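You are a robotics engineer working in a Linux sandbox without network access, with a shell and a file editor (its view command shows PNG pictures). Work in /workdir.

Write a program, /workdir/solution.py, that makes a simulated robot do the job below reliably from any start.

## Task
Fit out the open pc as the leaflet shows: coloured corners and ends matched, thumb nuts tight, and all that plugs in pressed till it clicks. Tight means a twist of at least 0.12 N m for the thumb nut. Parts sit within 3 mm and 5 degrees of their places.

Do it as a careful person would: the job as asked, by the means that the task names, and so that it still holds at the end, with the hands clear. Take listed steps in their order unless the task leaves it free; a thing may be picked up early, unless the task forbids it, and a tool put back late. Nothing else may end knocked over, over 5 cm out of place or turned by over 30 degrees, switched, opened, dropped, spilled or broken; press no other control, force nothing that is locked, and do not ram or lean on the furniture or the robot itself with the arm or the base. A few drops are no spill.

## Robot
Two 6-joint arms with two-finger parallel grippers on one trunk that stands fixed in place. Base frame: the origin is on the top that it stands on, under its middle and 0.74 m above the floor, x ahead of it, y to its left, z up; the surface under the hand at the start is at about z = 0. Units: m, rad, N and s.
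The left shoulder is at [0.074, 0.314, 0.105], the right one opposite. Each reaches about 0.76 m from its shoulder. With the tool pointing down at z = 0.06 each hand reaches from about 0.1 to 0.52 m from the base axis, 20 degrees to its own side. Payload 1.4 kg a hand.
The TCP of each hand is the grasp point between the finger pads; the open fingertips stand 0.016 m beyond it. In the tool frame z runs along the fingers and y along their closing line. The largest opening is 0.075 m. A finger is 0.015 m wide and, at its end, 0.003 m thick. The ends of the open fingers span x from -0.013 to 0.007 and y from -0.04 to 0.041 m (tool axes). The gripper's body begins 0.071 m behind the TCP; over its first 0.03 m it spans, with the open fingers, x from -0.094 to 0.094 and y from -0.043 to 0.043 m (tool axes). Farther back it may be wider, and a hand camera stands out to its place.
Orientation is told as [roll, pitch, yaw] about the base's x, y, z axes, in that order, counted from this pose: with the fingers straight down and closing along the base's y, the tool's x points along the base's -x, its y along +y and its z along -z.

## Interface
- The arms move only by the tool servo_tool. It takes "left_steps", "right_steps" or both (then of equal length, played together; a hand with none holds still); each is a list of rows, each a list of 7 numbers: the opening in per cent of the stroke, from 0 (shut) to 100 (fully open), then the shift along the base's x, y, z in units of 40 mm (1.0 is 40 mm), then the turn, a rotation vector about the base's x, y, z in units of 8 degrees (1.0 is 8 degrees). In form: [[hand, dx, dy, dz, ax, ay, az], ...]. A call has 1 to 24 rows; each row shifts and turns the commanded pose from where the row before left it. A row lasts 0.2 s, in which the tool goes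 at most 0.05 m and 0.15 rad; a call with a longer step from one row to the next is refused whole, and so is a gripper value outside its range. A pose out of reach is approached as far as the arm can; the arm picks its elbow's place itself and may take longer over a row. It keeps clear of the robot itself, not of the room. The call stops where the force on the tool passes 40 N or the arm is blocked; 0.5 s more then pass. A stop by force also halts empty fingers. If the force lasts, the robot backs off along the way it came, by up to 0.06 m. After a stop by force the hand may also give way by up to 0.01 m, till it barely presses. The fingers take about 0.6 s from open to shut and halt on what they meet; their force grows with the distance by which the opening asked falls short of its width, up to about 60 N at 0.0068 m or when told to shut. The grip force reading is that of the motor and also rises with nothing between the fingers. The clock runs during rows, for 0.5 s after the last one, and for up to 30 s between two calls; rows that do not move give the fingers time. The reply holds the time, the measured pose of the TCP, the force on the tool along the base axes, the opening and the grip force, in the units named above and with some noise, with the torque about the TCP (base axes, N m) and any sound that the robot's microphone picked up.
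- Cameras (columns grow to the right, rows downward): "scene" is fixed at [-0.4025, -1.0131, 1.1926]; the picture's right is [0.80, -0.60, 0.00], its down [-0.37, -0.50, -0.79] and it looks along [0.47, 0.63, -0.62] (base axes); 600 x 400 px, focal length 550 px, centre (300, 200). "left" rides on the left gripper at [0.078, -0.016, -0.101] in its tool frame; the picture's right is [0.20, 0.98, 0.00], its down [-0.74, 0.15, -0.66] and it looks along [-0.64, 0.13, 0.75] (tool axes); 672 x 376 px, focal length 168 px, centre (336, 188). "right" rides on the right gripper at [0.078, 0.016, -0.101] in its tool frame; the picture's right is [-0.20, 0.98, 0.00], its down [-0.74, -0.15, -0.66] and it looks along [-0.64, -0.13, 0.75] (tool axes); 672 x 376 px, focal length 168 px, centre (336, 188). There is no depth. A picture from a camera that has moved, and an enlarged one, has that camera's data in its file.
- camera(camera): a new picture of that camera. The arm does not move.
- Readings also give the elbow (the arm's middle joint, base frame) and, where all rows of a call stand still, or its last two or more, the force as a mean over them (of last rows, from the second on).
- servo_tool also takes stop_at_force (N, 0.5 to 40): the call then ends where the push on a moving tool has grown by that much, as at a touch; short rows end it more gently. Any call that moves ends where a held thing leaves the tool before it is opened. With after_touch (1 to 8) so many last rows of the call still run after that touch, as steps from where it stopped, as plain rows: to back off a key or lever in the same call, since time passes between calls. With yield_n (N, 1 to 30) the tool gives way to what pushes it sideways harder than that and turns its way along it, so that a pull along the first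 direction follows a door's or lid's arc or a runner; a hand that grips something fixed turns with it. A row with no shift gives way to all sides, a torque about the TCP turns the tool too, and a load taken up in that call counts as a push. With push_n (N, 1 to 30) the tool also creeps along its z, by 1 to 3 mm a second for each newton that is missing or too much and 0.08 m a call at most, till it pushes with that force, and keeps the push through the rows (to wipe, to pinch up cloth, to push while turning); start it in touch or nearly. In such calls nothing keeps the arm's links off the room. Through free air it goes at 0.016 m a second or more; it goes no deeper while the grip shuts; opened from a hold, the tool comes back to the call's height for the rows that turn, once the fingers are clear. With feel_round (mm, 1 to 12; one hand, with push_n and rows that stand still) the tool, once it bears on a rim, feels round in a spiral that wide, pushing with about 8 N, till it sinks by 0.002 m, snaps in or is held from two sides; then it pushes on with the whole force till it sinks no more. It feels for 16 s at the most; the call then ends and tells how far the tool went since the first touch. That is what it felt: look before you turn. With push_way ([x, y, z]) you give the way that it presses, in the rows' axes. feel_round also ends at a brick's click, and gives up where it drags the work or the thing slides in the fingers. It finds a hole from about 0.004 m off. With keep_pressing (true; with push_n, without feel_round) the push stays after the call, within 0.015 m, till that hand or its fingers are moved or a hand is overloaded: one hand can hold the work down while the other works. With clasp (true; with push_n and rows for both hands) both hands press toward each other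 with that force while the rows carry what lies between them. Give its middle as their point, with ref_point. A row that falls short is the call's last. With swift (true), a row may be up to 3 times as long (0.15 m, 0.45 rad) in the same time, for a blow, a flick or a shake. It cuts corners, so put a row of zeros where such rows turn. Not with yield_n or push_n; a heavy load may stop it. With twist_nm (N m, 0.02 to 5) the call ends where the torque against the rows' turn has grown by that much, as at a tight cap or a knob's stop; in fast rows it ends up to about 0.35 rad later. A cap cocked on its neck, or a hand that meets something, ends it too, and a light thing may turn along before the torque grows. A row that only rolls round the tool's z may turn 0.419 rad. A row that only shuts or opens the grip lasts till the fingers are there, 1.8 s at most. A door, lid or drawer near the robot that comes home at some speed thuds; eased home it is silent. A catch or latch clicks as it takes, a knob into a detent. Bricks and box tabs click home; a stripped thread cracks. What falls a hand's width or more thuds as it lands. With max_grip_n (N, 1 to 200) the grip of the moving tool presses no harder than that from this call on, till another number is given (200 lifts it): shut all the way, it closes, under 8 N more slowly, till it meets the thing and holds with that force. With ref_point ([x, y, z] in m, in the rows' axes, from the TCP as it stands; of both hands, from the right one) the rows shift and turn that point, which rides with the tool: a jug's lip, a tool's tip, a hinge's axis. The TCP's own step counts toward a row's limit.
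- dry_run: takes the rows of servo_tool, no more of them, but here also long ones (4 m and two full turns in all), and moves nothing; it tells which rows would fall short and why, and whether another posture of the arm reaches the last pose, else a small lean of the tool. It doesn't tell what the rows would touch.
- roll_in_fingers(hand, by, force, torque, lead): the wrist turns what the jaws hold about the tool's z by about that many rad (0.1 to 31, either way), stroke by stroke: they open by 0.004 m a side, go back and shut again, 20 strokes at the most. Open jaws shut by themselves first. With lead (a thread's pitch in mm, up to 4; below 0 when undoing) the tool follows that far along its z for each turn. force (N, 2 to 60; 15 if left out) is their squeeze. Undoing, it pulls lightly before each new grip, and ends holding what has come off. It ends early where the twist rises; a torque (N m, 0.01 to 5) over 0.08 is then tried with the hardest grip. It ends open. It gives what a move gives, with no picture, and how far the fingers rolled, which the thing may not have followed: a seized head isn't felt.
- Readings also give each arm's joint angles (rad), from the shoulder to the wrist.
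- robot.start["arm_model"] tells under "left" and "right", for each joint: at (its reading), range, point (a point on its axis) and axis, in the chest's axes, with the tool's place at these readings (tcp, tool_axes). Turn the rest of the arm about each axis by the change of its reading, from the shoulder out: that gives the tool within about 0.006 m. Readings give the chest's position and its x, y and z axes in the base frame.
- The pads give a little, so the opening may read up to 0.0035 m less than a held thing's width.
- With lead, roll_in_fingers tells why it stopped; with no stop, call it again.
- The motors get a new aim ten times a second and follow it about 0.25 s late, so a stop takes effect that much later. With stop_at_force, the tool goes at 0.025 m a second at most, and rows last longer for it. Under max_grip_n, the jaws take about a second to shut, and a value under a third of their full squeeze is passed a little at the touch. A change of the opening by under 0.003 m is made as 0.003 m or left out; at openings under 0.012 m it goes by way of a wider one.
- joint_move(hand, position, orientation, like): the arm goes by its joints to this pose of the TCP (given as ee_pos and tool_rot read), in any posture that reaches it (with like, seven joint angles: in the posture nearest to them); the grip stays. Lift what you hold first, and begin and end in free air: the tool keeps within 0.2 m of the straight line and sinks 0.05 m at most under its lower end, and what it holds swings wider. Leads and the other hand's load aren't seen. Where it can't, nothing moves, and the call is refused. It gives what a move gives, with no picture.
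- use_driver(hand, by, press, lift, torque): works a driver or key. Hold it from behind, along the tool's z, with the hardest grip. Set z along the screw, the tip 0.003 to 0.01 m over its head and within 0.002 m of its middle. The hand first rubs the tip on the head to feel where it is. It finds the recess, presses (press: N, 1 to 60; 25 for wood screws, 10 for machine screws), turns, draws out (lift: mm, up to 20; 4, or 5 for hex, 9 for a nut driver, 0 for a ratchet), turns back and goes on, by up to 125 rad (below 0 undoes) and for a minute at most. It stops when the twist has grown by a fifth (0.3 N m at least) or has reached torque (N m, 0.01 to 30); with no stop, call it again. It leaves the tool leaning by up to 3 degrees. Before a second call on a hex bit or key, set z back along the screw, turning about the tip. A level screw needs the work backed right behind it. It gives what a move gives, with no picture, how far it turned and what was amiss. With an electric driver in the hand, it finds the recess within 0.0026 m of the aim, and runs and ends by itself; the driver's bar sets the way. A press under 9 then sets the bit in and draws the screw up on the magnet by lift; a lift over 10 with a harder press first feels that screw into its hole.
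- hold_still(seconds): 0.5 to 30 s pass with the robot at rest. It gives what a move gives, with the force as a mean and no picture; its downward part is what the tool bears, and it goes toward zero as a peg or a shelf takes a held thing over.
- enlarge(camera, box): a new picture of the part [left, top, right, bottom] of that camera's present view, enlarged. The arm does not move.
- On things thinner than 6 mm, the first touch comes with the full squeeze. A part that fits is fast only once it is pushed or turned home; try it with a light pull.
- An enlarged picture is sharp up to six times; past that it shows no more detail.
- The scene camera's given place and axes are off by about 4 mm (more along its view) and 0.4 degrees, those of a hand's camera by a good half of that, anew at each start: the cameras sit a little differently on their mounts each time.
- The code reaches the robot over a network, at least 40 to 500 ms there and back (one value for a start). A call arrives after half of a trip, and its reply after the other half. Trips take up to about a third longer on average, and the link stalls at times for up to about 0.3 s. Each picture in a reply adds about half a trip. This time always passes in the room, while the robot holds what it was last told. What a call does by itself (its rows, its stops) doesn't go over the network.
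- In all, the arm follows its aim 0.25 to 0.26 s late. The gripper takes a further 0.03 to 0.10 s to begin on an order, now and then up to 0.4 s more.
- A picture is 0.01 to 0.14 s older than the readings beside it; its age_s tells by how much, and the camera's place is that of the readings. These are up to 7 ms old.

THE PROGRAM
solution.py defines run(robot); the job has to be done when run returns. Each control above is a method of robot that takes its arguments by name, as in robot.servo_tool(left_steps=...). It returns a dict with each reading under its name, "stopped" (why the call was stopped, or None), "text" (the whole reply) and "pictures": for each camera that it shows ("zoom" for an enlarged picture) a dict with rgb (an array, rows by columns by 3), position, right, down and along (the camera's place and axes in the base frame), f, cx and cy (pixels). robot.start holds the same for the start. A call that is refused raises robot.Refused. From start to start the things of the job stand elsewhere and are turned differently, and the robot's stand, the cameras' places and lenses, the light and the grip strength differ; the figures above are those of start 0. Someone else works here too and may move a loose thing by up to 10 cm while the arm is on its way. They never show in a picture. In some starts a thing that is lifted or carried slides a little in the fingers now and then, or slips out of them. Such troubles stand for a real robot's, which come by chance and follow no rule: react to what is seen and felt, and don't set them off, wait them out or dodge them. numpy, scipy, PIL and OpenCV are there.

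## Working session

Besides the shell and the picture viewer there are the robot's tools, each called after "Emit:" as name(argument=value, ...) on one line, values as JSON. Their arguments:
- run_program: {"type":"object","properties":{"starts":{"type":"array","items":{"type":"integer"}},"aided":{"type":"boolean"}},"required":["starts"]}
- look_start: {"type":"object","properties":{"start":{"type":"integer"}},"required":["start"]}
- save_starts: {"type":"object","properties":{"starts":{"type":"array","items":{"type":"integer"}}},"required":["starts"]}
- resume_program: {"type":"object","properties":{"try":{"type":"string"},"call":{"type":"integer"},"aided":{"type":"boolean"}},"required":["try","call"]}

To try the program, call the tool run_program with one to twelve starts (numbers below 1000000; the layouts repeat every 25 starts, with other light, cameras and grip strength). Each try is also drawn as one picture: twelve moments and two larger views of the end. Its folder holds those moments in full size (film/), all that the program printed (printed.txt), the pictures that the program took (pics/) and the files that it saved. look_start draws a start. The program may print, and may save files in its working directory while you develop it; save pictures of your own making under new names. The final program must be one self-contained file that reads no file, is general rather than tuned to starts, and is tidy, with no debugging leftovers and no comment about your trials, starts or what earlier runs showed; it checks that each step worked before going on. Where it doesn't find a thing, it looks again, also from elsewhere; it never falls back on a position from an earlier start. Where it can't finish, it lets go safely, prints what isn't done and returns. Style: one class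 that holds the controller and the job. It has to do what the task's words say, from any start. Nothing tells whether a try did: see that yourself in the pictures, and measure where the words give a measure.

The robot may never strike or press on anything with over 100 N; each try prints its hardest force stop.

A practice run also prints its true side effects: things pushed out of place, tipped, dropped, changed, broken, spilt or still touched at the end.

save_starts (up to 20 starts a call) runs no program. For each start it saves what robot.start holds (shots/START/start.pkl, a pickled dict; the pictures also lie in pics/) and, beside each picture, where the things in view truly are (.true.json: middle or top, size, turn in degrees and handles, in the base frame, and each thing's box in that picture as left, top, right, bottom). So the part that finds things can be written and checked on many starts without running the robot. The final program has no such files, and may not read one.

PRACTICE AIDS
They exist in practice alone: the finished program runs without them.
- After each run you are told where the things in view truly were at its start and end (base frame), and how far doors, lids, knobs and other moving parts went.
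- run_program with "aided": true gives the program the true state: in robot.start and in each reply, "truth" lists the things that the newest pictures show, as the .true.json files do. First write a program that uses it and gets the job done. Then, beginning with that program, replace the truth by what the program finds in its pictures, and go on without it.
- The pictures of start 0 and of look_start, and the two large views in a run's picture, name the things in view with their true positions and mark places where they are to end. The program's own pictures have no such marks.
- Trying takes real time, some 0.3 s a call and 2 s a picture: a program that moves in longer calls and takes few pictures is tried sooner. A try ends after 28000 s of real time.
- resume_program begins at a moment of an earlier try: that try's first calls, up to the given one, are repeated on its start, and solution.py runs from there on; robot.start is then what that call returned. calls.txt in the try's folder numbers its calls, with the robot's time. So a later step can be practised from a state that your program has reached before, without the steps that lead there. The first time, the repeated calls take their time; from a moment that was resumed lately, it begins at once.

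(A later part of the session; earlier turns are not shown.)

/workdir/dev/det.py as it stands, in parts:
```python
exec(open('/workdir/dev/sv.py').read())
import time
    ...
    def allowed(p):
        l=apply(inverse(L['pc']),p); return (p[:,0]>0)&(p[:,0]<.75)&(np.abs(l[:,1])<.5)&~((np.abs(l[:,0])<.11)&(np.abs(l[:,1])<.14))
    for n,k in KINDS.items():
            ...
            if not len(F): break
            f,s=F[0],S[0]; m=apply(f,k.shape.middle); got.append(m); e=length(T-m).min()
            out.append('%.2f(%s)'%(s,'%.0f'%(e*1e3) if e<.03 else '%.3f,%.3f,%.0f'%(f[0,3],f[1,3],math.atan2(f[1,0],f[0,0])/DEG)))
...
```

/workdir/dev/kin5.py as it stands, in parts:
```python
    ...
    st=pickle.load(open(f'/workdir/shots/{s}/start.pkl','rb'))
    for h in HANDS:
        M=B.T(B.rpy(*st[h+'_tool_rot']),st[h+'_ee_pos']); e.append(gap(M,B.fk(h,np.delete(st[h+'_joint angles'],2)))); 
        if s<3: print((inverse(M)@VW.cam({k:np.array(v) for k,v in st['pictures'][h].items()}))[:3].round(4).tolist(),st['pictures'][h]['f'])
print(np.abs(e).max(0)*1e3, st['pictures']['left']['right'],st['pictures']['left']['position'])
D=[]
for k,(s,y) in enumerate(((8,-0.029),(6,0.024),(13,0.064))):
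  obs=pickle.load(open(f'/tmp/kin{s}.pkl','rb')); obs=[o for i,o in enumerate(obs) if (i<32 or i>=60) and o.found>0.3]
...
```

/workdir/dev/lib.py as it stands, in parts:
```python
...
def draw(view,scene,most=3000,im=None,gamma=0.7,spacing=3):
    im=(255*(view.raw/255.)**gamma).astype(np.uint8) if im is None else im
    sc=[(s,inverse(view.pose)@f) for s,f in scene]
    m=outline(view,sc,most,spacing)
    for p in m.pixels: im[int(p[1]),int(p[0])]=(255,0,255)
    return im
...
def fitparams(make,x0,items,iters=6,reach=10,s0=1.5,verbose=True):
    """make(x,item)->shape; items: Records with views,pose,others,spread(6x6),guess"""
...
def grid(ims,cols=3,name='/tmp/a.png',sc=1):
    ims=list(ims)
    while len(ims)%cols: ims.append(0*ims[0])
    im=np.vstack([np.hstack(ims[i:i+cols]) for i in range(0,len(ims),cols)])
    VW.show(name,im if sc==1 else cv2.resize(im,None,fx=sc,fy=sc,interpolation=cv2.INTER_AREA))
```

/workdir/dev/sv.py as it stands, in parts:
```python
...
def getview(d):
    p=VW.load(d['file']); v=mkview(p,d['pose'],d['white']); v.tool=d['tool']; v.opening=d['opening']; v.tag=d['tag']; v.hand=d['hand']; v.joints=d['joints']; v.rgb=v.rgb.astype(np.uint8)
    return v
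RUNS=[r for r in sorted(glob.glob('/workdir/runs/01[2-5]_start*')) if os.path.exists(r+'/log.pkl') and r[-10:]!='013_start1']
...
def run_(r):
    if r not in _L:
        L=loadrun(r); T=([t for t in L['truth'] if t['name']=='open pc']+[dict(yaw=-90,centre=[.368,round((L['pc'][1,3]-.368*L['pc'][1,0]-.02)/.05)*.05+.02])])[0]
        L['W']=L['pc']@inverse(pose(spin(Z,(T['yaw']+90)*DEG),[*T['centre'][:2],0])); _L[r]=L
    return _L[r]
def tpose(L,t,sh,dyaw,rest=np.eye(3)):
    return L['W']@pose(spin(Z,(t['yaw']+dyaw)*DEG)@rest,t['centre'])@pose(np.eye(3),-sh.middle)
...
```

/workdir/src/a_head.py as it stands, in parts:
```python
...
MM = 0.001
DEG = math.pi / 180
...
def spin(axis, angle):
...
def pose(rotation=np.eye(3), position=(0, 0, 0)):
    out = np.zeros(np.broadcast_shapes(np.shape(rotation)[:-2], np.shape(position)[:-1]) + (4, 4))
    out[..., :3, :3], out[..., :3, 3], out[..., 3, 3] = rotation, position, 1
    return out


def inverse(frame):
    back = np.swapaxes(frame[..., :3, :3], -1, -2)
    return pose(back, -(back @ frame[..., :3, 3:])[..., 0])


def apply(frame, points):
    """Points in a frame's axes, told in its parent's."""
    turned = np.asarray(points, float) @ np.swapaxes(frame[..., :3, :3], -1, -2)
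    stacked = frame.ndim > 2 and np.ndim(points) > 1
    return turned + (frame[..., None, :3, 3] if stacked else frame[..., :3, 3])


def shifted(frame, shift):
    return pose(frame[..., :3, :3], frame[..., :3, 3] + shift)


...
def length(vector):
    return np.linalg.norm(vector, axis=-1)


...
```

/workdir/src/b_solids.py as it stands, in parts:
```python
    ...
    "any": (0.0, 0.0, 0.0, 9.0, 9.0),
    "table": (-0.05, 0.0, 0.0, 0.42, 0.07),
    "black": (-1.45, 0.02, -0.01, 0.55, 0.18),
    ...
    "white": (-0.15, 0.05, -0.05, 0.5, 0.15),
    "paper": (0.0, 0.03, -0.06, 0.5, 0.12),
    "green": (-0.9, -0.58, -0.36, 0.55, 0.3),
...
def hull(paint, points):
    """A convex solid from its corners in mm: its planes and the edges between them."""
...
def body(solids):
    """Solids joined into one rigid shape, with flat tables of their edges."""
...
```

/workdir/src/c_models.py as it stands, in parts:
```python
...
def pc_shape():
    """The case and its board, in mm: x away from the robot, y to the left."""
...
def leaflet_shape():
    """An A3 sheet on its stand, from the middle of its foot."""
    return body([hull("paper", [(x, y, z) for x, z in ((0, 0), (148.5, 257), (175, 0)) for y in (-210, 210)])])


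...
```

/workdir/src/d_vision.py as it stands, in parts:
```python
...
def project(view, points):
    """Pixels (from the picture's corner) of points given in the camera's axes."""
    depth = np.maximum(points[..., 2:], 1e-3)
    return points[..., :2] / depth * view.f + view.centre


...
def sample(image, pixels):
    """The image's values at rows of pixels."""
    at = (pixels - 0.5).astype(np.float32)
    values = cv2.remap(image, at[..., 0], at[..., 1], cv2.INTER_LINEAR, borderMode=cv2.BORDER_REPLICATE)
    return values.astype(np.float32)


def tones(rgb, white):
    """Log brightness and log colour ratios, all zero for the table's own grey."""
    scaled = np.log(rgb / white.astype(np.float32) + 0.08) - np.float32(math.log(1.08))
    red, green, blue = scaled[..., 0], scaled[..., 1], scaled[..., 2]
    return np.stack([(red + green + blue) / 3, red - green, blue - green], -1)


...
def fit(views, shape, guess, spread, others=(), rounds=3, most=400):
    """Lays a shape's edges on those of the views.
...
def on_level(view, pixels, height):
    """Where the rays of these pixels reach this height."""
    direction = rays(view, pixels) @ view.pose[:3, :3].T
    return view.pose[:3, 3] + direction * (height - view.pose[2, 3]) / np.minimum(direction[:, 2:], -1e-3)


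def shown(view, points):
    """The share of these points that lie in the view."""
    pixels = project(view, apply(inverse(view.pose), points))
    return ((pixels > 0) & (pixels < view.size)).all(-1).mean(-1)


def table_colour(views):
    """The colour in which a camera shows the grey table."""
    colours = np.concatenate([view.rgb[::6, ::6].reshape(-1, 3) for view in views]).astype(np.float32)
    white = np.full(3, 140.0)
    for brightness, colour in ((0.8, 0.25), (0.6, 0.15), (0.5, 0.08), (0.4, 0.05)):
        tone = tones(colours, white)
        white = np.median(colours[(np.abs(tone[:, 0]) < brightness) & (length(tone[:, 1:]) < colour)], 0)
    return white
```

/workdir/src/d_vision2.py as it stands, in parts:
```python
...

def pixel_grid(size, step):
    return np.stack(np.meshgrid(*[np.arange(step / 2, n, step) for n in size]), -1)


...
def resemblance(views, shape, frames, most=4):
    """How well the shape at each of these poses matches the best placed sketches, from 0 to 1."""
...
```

View /tmp/b.png

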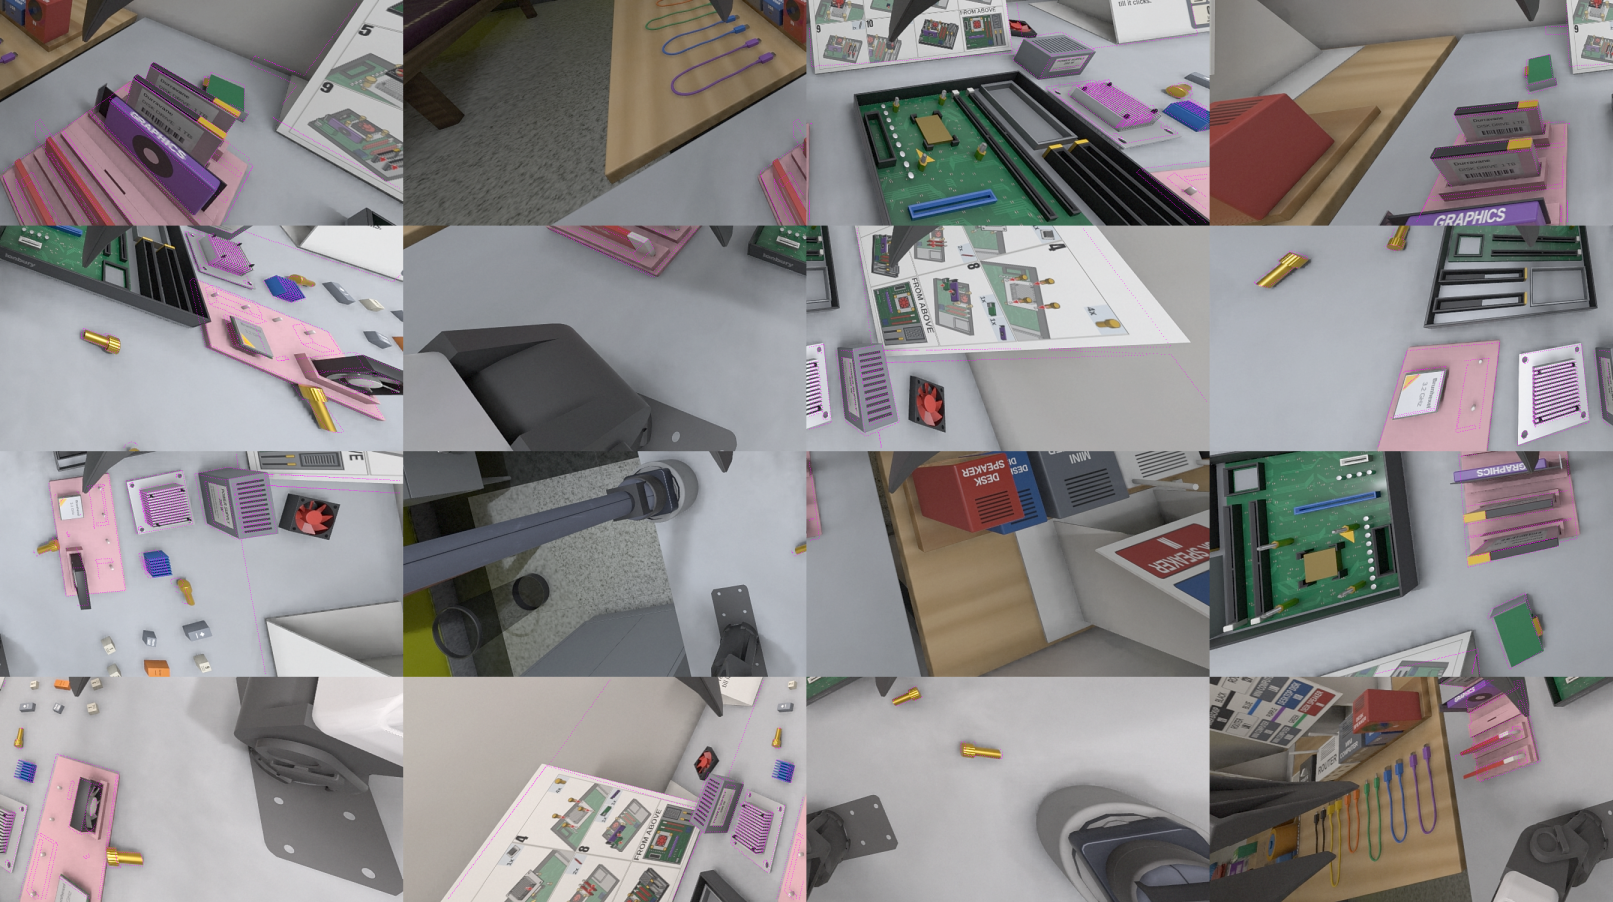

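```bash
cd /workdir && python3 - <<'EOF'
s=open('src/d_vision.py').read()
a=s.index('def table_colour')
s=s[:a]+'''def table_colour(views):
    """The colour in which a camera shows the grey table, from the pixels that look at its near part."""
    colours = []
    for view in views:
        ends = on_level(view, pixel_grid(view.size, 6).reshape(-1, 2), 0)
        colours.append(view.rgb[3::6, 3::6].reshape(-1, 3)[(np.abs(ends[:, :2] - [0.24, 0]) < [0.22, 0.6]).all(1)])
    colours = np.concatenate(colours).astype(np.float32)
    white = np.full(3, 140.0)
    for brightness, colour in ((0.8, 0.25), (0.6, 0.15), (0.5, 0.08), (0.4, 0.05)):
        tone = tones(colours, white)
        white = np.median(colours[(np.abs(tone[:, 0]) < brightness) & (length(tone[:, 1:]) < colour)], 0)
    return white
'''
s=s.replace('def pixel_grid','def pixel_grid')
open('src/d_vision.py','w').write(s)
s=open('dev/sv.py').read()
s=s.replace("_L[r]=L\n","_L[r]=L\n        for h in HANDS:\n            w=table_colour([getview(d) for d in L['views'] if d['tag']=='first' and d['hand']==h])\n            for d in L['views']:\n                if d['hand']==h: d['white']=w\n")
open('dev/sv.py','w').write(s)
EOF
cat > /tmp/t7.py <<'EOF'
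exec(open('/workdir/dev/sv.py').read())
def board(p,_=None): return body([hull("paper",[(x+dx,y,z) for x,z in((0,0),(p.s,p.h)) for y in(-p.w,p.w) for dx in (0,1.5)])])
x0=dict(s=148,h=257,w=210); sh=board(Record(**x0)); items=[]; pc=pc_shape(); ims=[]
G={'0':(0.556,0.125,-4),'12':(.547,.213,4),'14':(.539,.399,3),'18':(.537,.282,3),'3':(.48,.115,0),'8':(.56,-.04,0)}
for r in RUNS:
    L=run_(r); g=G[r.split('start')[1]]; M=pose(spin(Z,g[2]*DEG),[*g[:2],0])
    vs=[getview(d) for d in L['views'] if d['tag'] in('first','survey','near','far','calib')]
    vs=sorted(vs,key=lambda v:-shown(v,apply(M,sh.skin))/v.f**.3)[:6]
    sp=np.diag(np.r_[.3*DEG,.3*DEG,3*DEG,.012,.012,.001]**2)
    q=fit(vs,sh,M,sp,[(pc,L['pc'])],rounds=6); print(r[-4:],q.found,q.pose[:2,3]*1e3,(inverse(L['pc'])@q.pose)[:2,3]*1e3,q.pose[1,0]/DEG)
    ims+=[cv2.dilate(draw(v,[(sh,q.pose),(pc,L['pc'])],spacing=1),np.ones((1,1)))[::-1,::-1] for v in vs[:3]]
    for v in vs[:2]:
        P=apply(q.pose,np.array([(148*t,y,257*t) for t in np.linspace(.02,.9,20) for y in np.linspace(-200,200,30)])*MM); px=project(v,apply(inverse(v.pose),P)); px=px[((px>0)&(px<v.size)).all(1)]
        t=tones(sample(v.rgb,px[None]),v.white)[0]; t=t[t[:,0]>np.median(t[:,0])]; print('  paper',np.median(t,0),v.white)
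    items+=[Record(views=vs,pose=q.pose,guess=q.pose,spread=sp,others=[(pc,L['pc'])])]
fitparams(board,x0,items,s0=10,reach=14)
grid(ims,3,'/tmp/b.png',.6)
EOF
python3 /tmp/t7.py
```

```text
rt14 0.4183499934912315 [536.59 390.57] [182.59  -0.87] 1.0367965353285755
  paper [ 0.18  0.02 -0.04] [158. 150. 142.]
  paper [ 0.08  0.03 -0.05] [151. 148. 144.]
art0 0.5048846507413037 [551.17 115.88] [188.79 -10.84] -0.6505061406203074
  paper [ 0.27  0.02 -0.04] [158. 155. 156.]
  paper [ 0.22  0.02 -0.04] [158. 155. 156.]
rt12 0.5977304391812547 [525.37 207.16] [160.07  38.51] 1.9425610264089004
  paper [ 0.23  0.02 -0.04] [113. 107. 102.]
  paper [ 0.2   0.03 -0.05] [143. 147. 147.]
rt18 0.6289187959869342 [535.88 278.29] [185.41 -12.48] 1.0144557335212256
  paper [ 0.26  0.02 -0.04] [135. 134. 130.]
  paper [ 0.21  0.02 -0.04] [135. 134. 130.]
art3 0.7041215670943226 [518.62 142.07] [151.81 -20.84] -1.1168967286228684
  paper [ 0.29  0.02 -0.04] [128. 118. 107.]
  paper [ 0.24  0.02 -0.04] [128. 118. 107.]
art8 0.38639354870714254 [566.33 -37.15] [200.28  -3.16] 0.6375543021038732
  paper [ 0.32  0.02 -0.04] [137. 135. 132.]
  paper [ 0.17  0.02 -0.05] [135. 136. 137.]
found 0.56 s=151.8(±0.8), h=261.5(±0.4), w=211.0
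```

View /tmp/b.png

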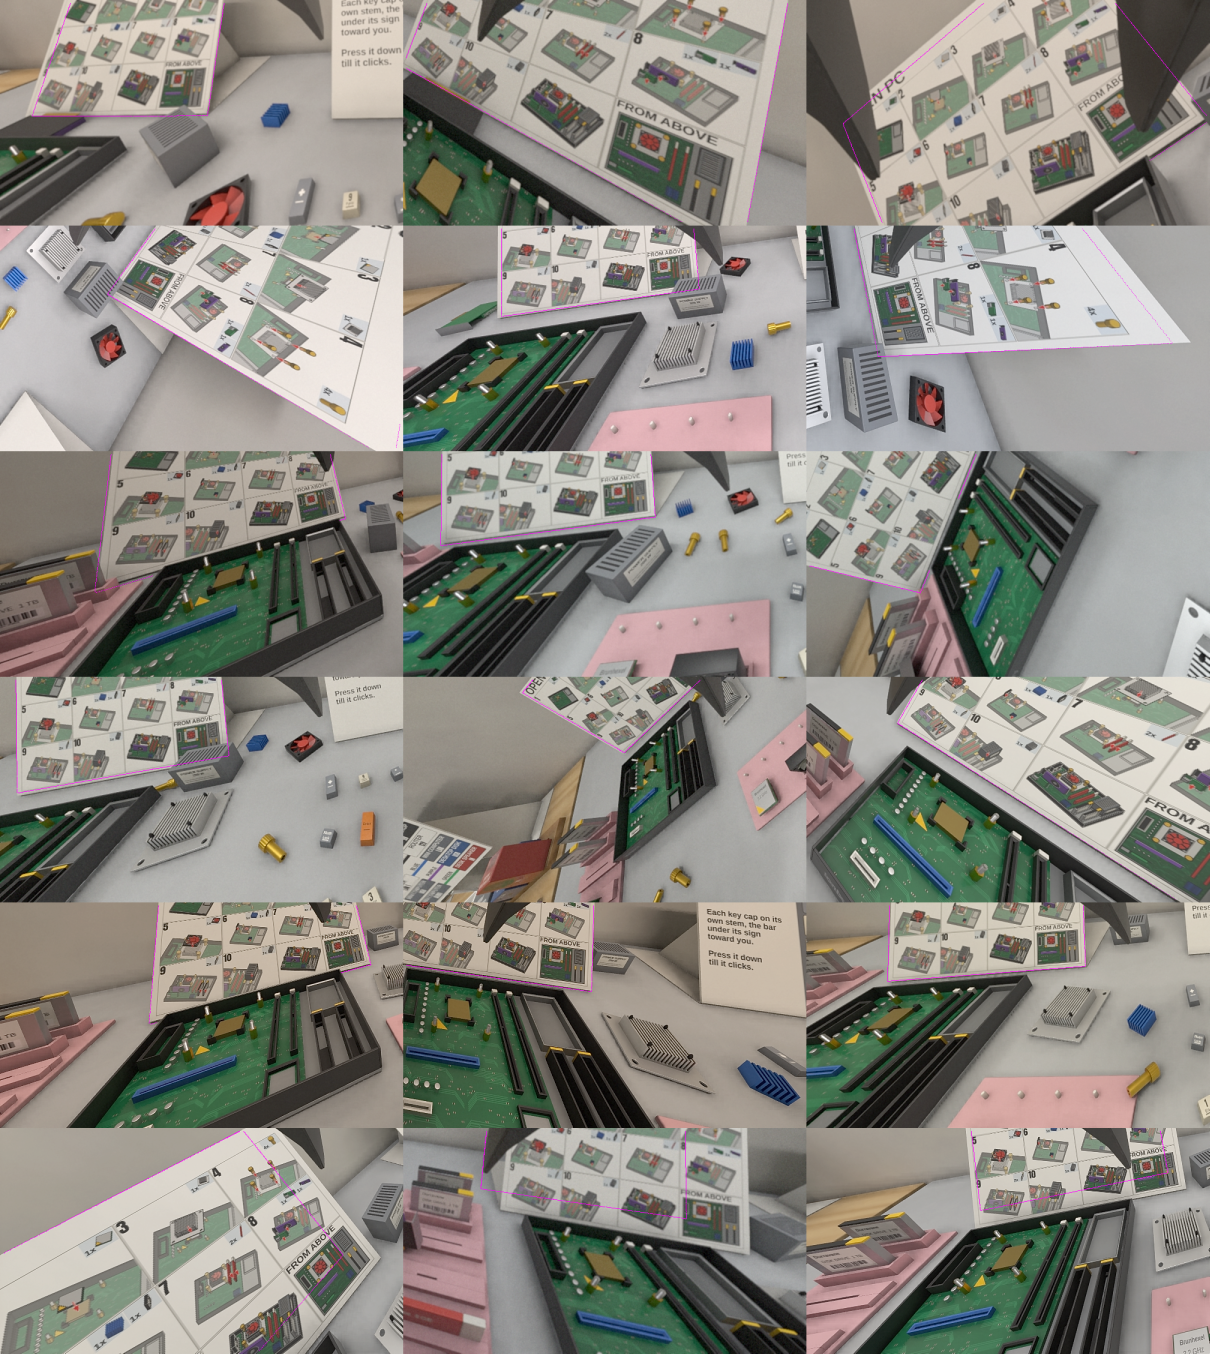

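```bash
cd /workdir && python3 - <<'EOF'
s=open('src/b_solids.py').read()
s=s.replace('"paper": (0.0, 0.03, -0.06, 0.5, 0.12)','"paper": (0.15, 0.022, -0.043, 0.3, 0.035)').replace('"table": (-0.05, 0.0, 0.0, 0.42, 0.07)','"table": (-0.05, 0.0, 0.0, 0.4, 0.06)')
open('src/b_solids.py','w').write(s)
s=open('src/c_models.py').read()
s=s.replace('''[hull("paper", [(x, y, z) for x, z in ((0, 0), (148.5, 257), (175, 0)) for y in (-210, 210)])]''','''[hull("paper", [(x + k, y, z) for x, z in ((0, 0), (157, 271)) for y in (-211, 211) for k in (0, 2)])]''').replace("An A3 sheet on its stand, from the middle of its foot.","A leaflet leaning back, from the middle of its foot.")
open('src/c_models.py','w').write(s)
s=open('dev/det.py').read()
s=s.replace("            f,s=F[0],S[0];","""            if rep==0 and n!='leaflet':
                for t in [t for t in L['truth'] if t['name']==n][:1]:
                    c=np.array([tpose(L,t,k.shape,dy,R) for dy in (0,90,180,270) for R in k.rests]); c=np.concatenate([shifted(c,rnd.normal(size=3)*[.003,.003,.001]) for _ in range(40)]); out.append('[%.2f]'%resemblance(sk,k.shape,c).max())
            f,s=F[0],S[0];""")
s=s.replace("(p[:,0]>0)&(p[:,0]<.75)&","(p[:,0]>0)&(np.hypot(p[:,0]-.06,np.abs(p[:,1])-.3)<.65)&(p[:,0]<.69)&")
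open('dev/det.py','w').write(s)
EOF
python3 dev/det.py 14,12,3,18,8,0
```

```text
== _start14 44 1.8
leaflet              1.2s 0.24(0.534,0.395,-1) 0.26(0.609,-0.034,4) 0.15(0.552,-0.339,3)
slotted foam holder  1.6s [0.48] 0.47(3) 0.34(26)
pegged foam holder   1.4s [0.40] 0.42(3) 0.31(0.327,0.697,70)
memory module        1.9s [0.30] 0.46(5) 0.34(25) 0.32(21)
disk drive           1.8s [0.37] 0.36(3) 0.36(2) 0.21(0.351,0.245,-168)
red cooler fan       1.3s [0.45] 0.46(5) 0.12(20)
small heat sink      1.1s [0.39] 0.40(7) 0.21(15)
white case fan       1.2s [0.38] 0.40(7) 0.23(0.223,0.379,-89)
processor            1.1s [0.33] 0.34(4) 0.22(0.157,0.259,-29)
large heat sink      1.8s [0.54] 0.59(8) 0.39(23)
power supply         1.4s [0.40] 0.40(7) 0.24(26)
graphics card        1.5s [0.38] 0.38(5) 0.24(0.315,0.242,95)
network card         1.5s [0.48] 0.48(8) 0.24(27)
thumb nut            2.7s [0.26] 0.38(7) 0.36(4) 0.31(7) 0.30(4) 0.20(16)
== 3_start0 36 1.5
leaflet              1.0s 0.25(0.540,0.111,3) 0.20(0.768,-0.276,4) 0.16(0.450,-0.281,-15)
slotted foam holder  1.4s [0.29] 0.29(3) 0.24(0.377,0.426,-3)
pegged foam holder   1.1s [0.32] 0.32(5) 0.23(26)
memory module        1.5s [0.33] 0.43(0.246,0.459,88) 0.35(7) 0.33(0.238,0.398,-97)
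disk drive           1.5s [0.45] 0.46(3) 0.51(4) 0.24(0.228,0.098,-86)
red cooler fan       1.0s [0.33] 0.35(3) 0.15(22)
small heat sink      0.9s [0.34] 0.35(4) 0.15(21)
white case fan       1.1s [0.40] 0.42(2) 0.21(0.387,0.272,-174)
processor            1.1s [0.29] 0.32(4) 0.20(0.426,-0.254,33)
large heat sink      1.3s [0.54] 0.55(3) 0.39(22)
power supply         1.1s [0.33] 0.34(5) 0.23(22)
graphics card        1.2s [0.27] 0.28(5) 0.35(0.685,0.342,17)
network card         1.0s [0.43] 0.45(5) 0.33(0.569,0.335,98)
thumb nut            2.5s [0.28] 0.42(2) 0.37(3) 0.38(4) 0.34(2) 0.21(22)
== _start12 36 1.4
leaflet              1.0s 0.17(0.493,-0.407,19) 0.18(0.513,0.103,-4) 0.11(0.510,0.414,-5)
slotted foam holder  1.4s [0.29] 0.30(12) 0.30(25)
pegged foam holder   1.1s [0.42] 0.42(2) 0.27(0.290,-0.197,-89)
memory module        1.7s [0.39] 0.51(4) 0.41(29) 0.40(3)
disk drive           1.7s [0.42] 0.44(5) 0.47(4) 0.24(0.323,-0.002,178)
red cooler fan       1.2s [0.37] 0.37(2) 0.11(0.394,0.475,-90)
small heat sink      0.0s
white case fan       1.0s [0.51] 0.51(1) 0.20(0.374,0.476,-85)
processor            1.2s [0.31] 0.32(3) 0.19(0.342,0.530,-104)
large heat sink      1.3s [0.55] 0.55(4) 0.41(0.589,-0.310,-168)
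power supply         1.2s [0.39] 0.40(3) 0.27(21)
graphics card        1.4s [0.27] 0.42(6) 0.28(0.648,-0.281,-70)
network card         1.2s [0.31] 0.38(5) 0.25(0.185,0.334,43)
thumb nut            2.7s [0.13] 0.34(5) 0.32(4) 0.29(2) 0.24(18) 0.16(22)
== _start18 36 1.6
leaflet              1.0s 0.26(0.538,0.272,7) 0.26(0.511,-0.153,7) 0.13(0.342,-0.448,3)
slotted foam holder  1.4s 0.35(0.208,0.523,-179) 0.34(0.248,0.524,-179)
pegged foam holder   1.2s 0.40(0.197,-0.019,-86) 0.25(0.205,-0.038,94)
memory module        1.6s [0.36] 0.42(7) 0.39(4) 0.41(25)
disk drive           1.6s [0.39] 0.46(4) 0.41(4) 0.24(0.134,0.289,168)
red cooler fan       1.0s [0.22] 0.16(0.086,0.626,152) 0.13(0.045,0.585,149)
small heat sink      0.4s [0.37] 0.41(7)
white case fan       1.1s [0.45] 0.46(6) 0.28(0.019,0.303,-82)
processor            1.1s [0.28] 0.29(3) 0.21(0.488,0.199,90)
large heat sink      1.3s [0.59] 0.58(5) 0.40(26)
power supply         1.3s [0.40] 0.40(5) 0.27(19)
graphics card        1.4s [0.35] 0.43(5) 0.42(24)
network card         1.1s [0.26] 0.27(10) 0.28(0.588,0.169,43)
thumb nut            2.5s [0.38] 0.40(4) 0.39(5) 0.26(10) 0.24(6) 0.20(21)
== 3_start3 36 1.4
leaflet              1.1s 0.22(0.427,-0.711,17) 0.18(0.519,0.133,-1) 0.13(0.367,-0.315,7)
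slotted foam holder  1.3s 0.40(0.430,0.496,3) 0.34(0.450,0.492,4)
pegged foam holder   1.1s 0.45(0.263,-0.111,-94) 0.28(0.434,0.513,-87)
memory module        1.5s [0.51] 0.52(2) 0.50(3) 0.47(26)
disk drive           1.6s [0.45] 0.45(5) 0.48(2) 0.28(0.593,0.411,108)
red cooler fan       1.1s [0.45] 0.48(3) 0.06(0.312,0.459,-158)
small heat sink      1.0s [0.43] 0.42(4) 0.16(22)
white case fan       1.0s [0.48] 0.50(3) 0.24(0.019,0.376,-19)
processor            1.1s [0.39] 0.42(2) 0.21(0.269,0.425,87)
large heat sink      1.3s [0.60] 0.60(3) 0.39(23)
power supply         1.2s [0.38] 0.38(1) 0.26(22)
graphics card        1.5s [0.44] 0.45(3) 0.31(25)
network card         1.0s [0.51] 0.50(3) 0.30(24)
thumb nut            2.6s [0.30] 0.41(5) 0.43(3) 0.37(2) 0.35(2) 0.21(0.285,0.409,48)
== 3_start8 36 1.4
leaflet              1.0s 0.29(0.657,-0.094,2) 0.24(0.534,-0.589,60) 0.11(0.392,-0.184,-35)
slotted foam holder  1.2s 0.32(0.381,0.262,-3) 0.25(0.428,0.263,179)
pegged foam holder   1.1s 0.42(0.277,-0.312,-91) 0.24(0.336,0.233,177)
memory module        1.5s [0.33] 0.37(3) 0.35(5) 0.34(21)
disk drive           1.6s [0.37] 0.41(7) 0.40(6) 0.27(0.225,0.070,-91)
red cooler fan       1.2s [0.44] 0.47(5) 0.10(0.551,-0.129,-109)
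small heat sink      1.3s [0.47] 0.47(3) 0.24(21)
white case fan       1.1s [0.42] 0.46(6) 0.25(0.292,-0.170,-5)
processor            1.1s [0.33] 0.35(4) 0.18(0.363,0.363,173)
large heat sink      1.3s [0.57] 0.56(4) 0.37(0.551,-0.341,24)
power supply         1.2s [0.41] 0.42(4) 0.31(19)
graphics card        1.3s [0.19] 0.30(12) 0.24(0.329,-0.162,97)
network card         1.0s [0.35] 0.35(6) 0.25(0.529,-0.174,-160)
thumb nut            2.4s [0.24] 0.38(5) 0.32(1) 0.31(3) 0.30(7) 0.20(21)
```

```bash
cd /workdir && wc -l src/*.py dev/*.py exp/*.py && cat mk.sh
```

```text
    98 src/a_head.py
    90 src/b_solids.py
   133 src/c_models.py
   237 src/d_vision.py
   161 src/d_vision2.py
   131 src/e_arm.py
    44 src/f_map.py
   242 src/g_robot.py
   148 src/h_calib.py
    31 dev/ba.py
   116 dev/base.py
    46 dev/det.py
    28 dev/ff.py
    24 dev/kin1.py
    38 dev/kin2.py
    15 dev/kin3.py
    19 dev/kin4.py
    37 dev/kin5.py
    27 dev/kin6.py
    84 dev/lib.py
    13 dev/mont.py
    28 dev/paint.py
    27 dev/pf.py
    24 dev/pf2.py
    38 dev/pf3.py
    45 dev/sv.py
     7 dev/t.py
    46 dev/views.py
    13 exp/e1.py
    13 exp/e2.py
    14 exp/e3.py
    13 exp/e4.py
    18 exp/e5.py
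    31 exp/e6.py
    33 exp/e7.py
    43 exp/s1.py
  2155 total
#!/bin/sh
cd /workdir; cat src/*.py $1 > solution.py; python3 -m py_compile solution.py
```

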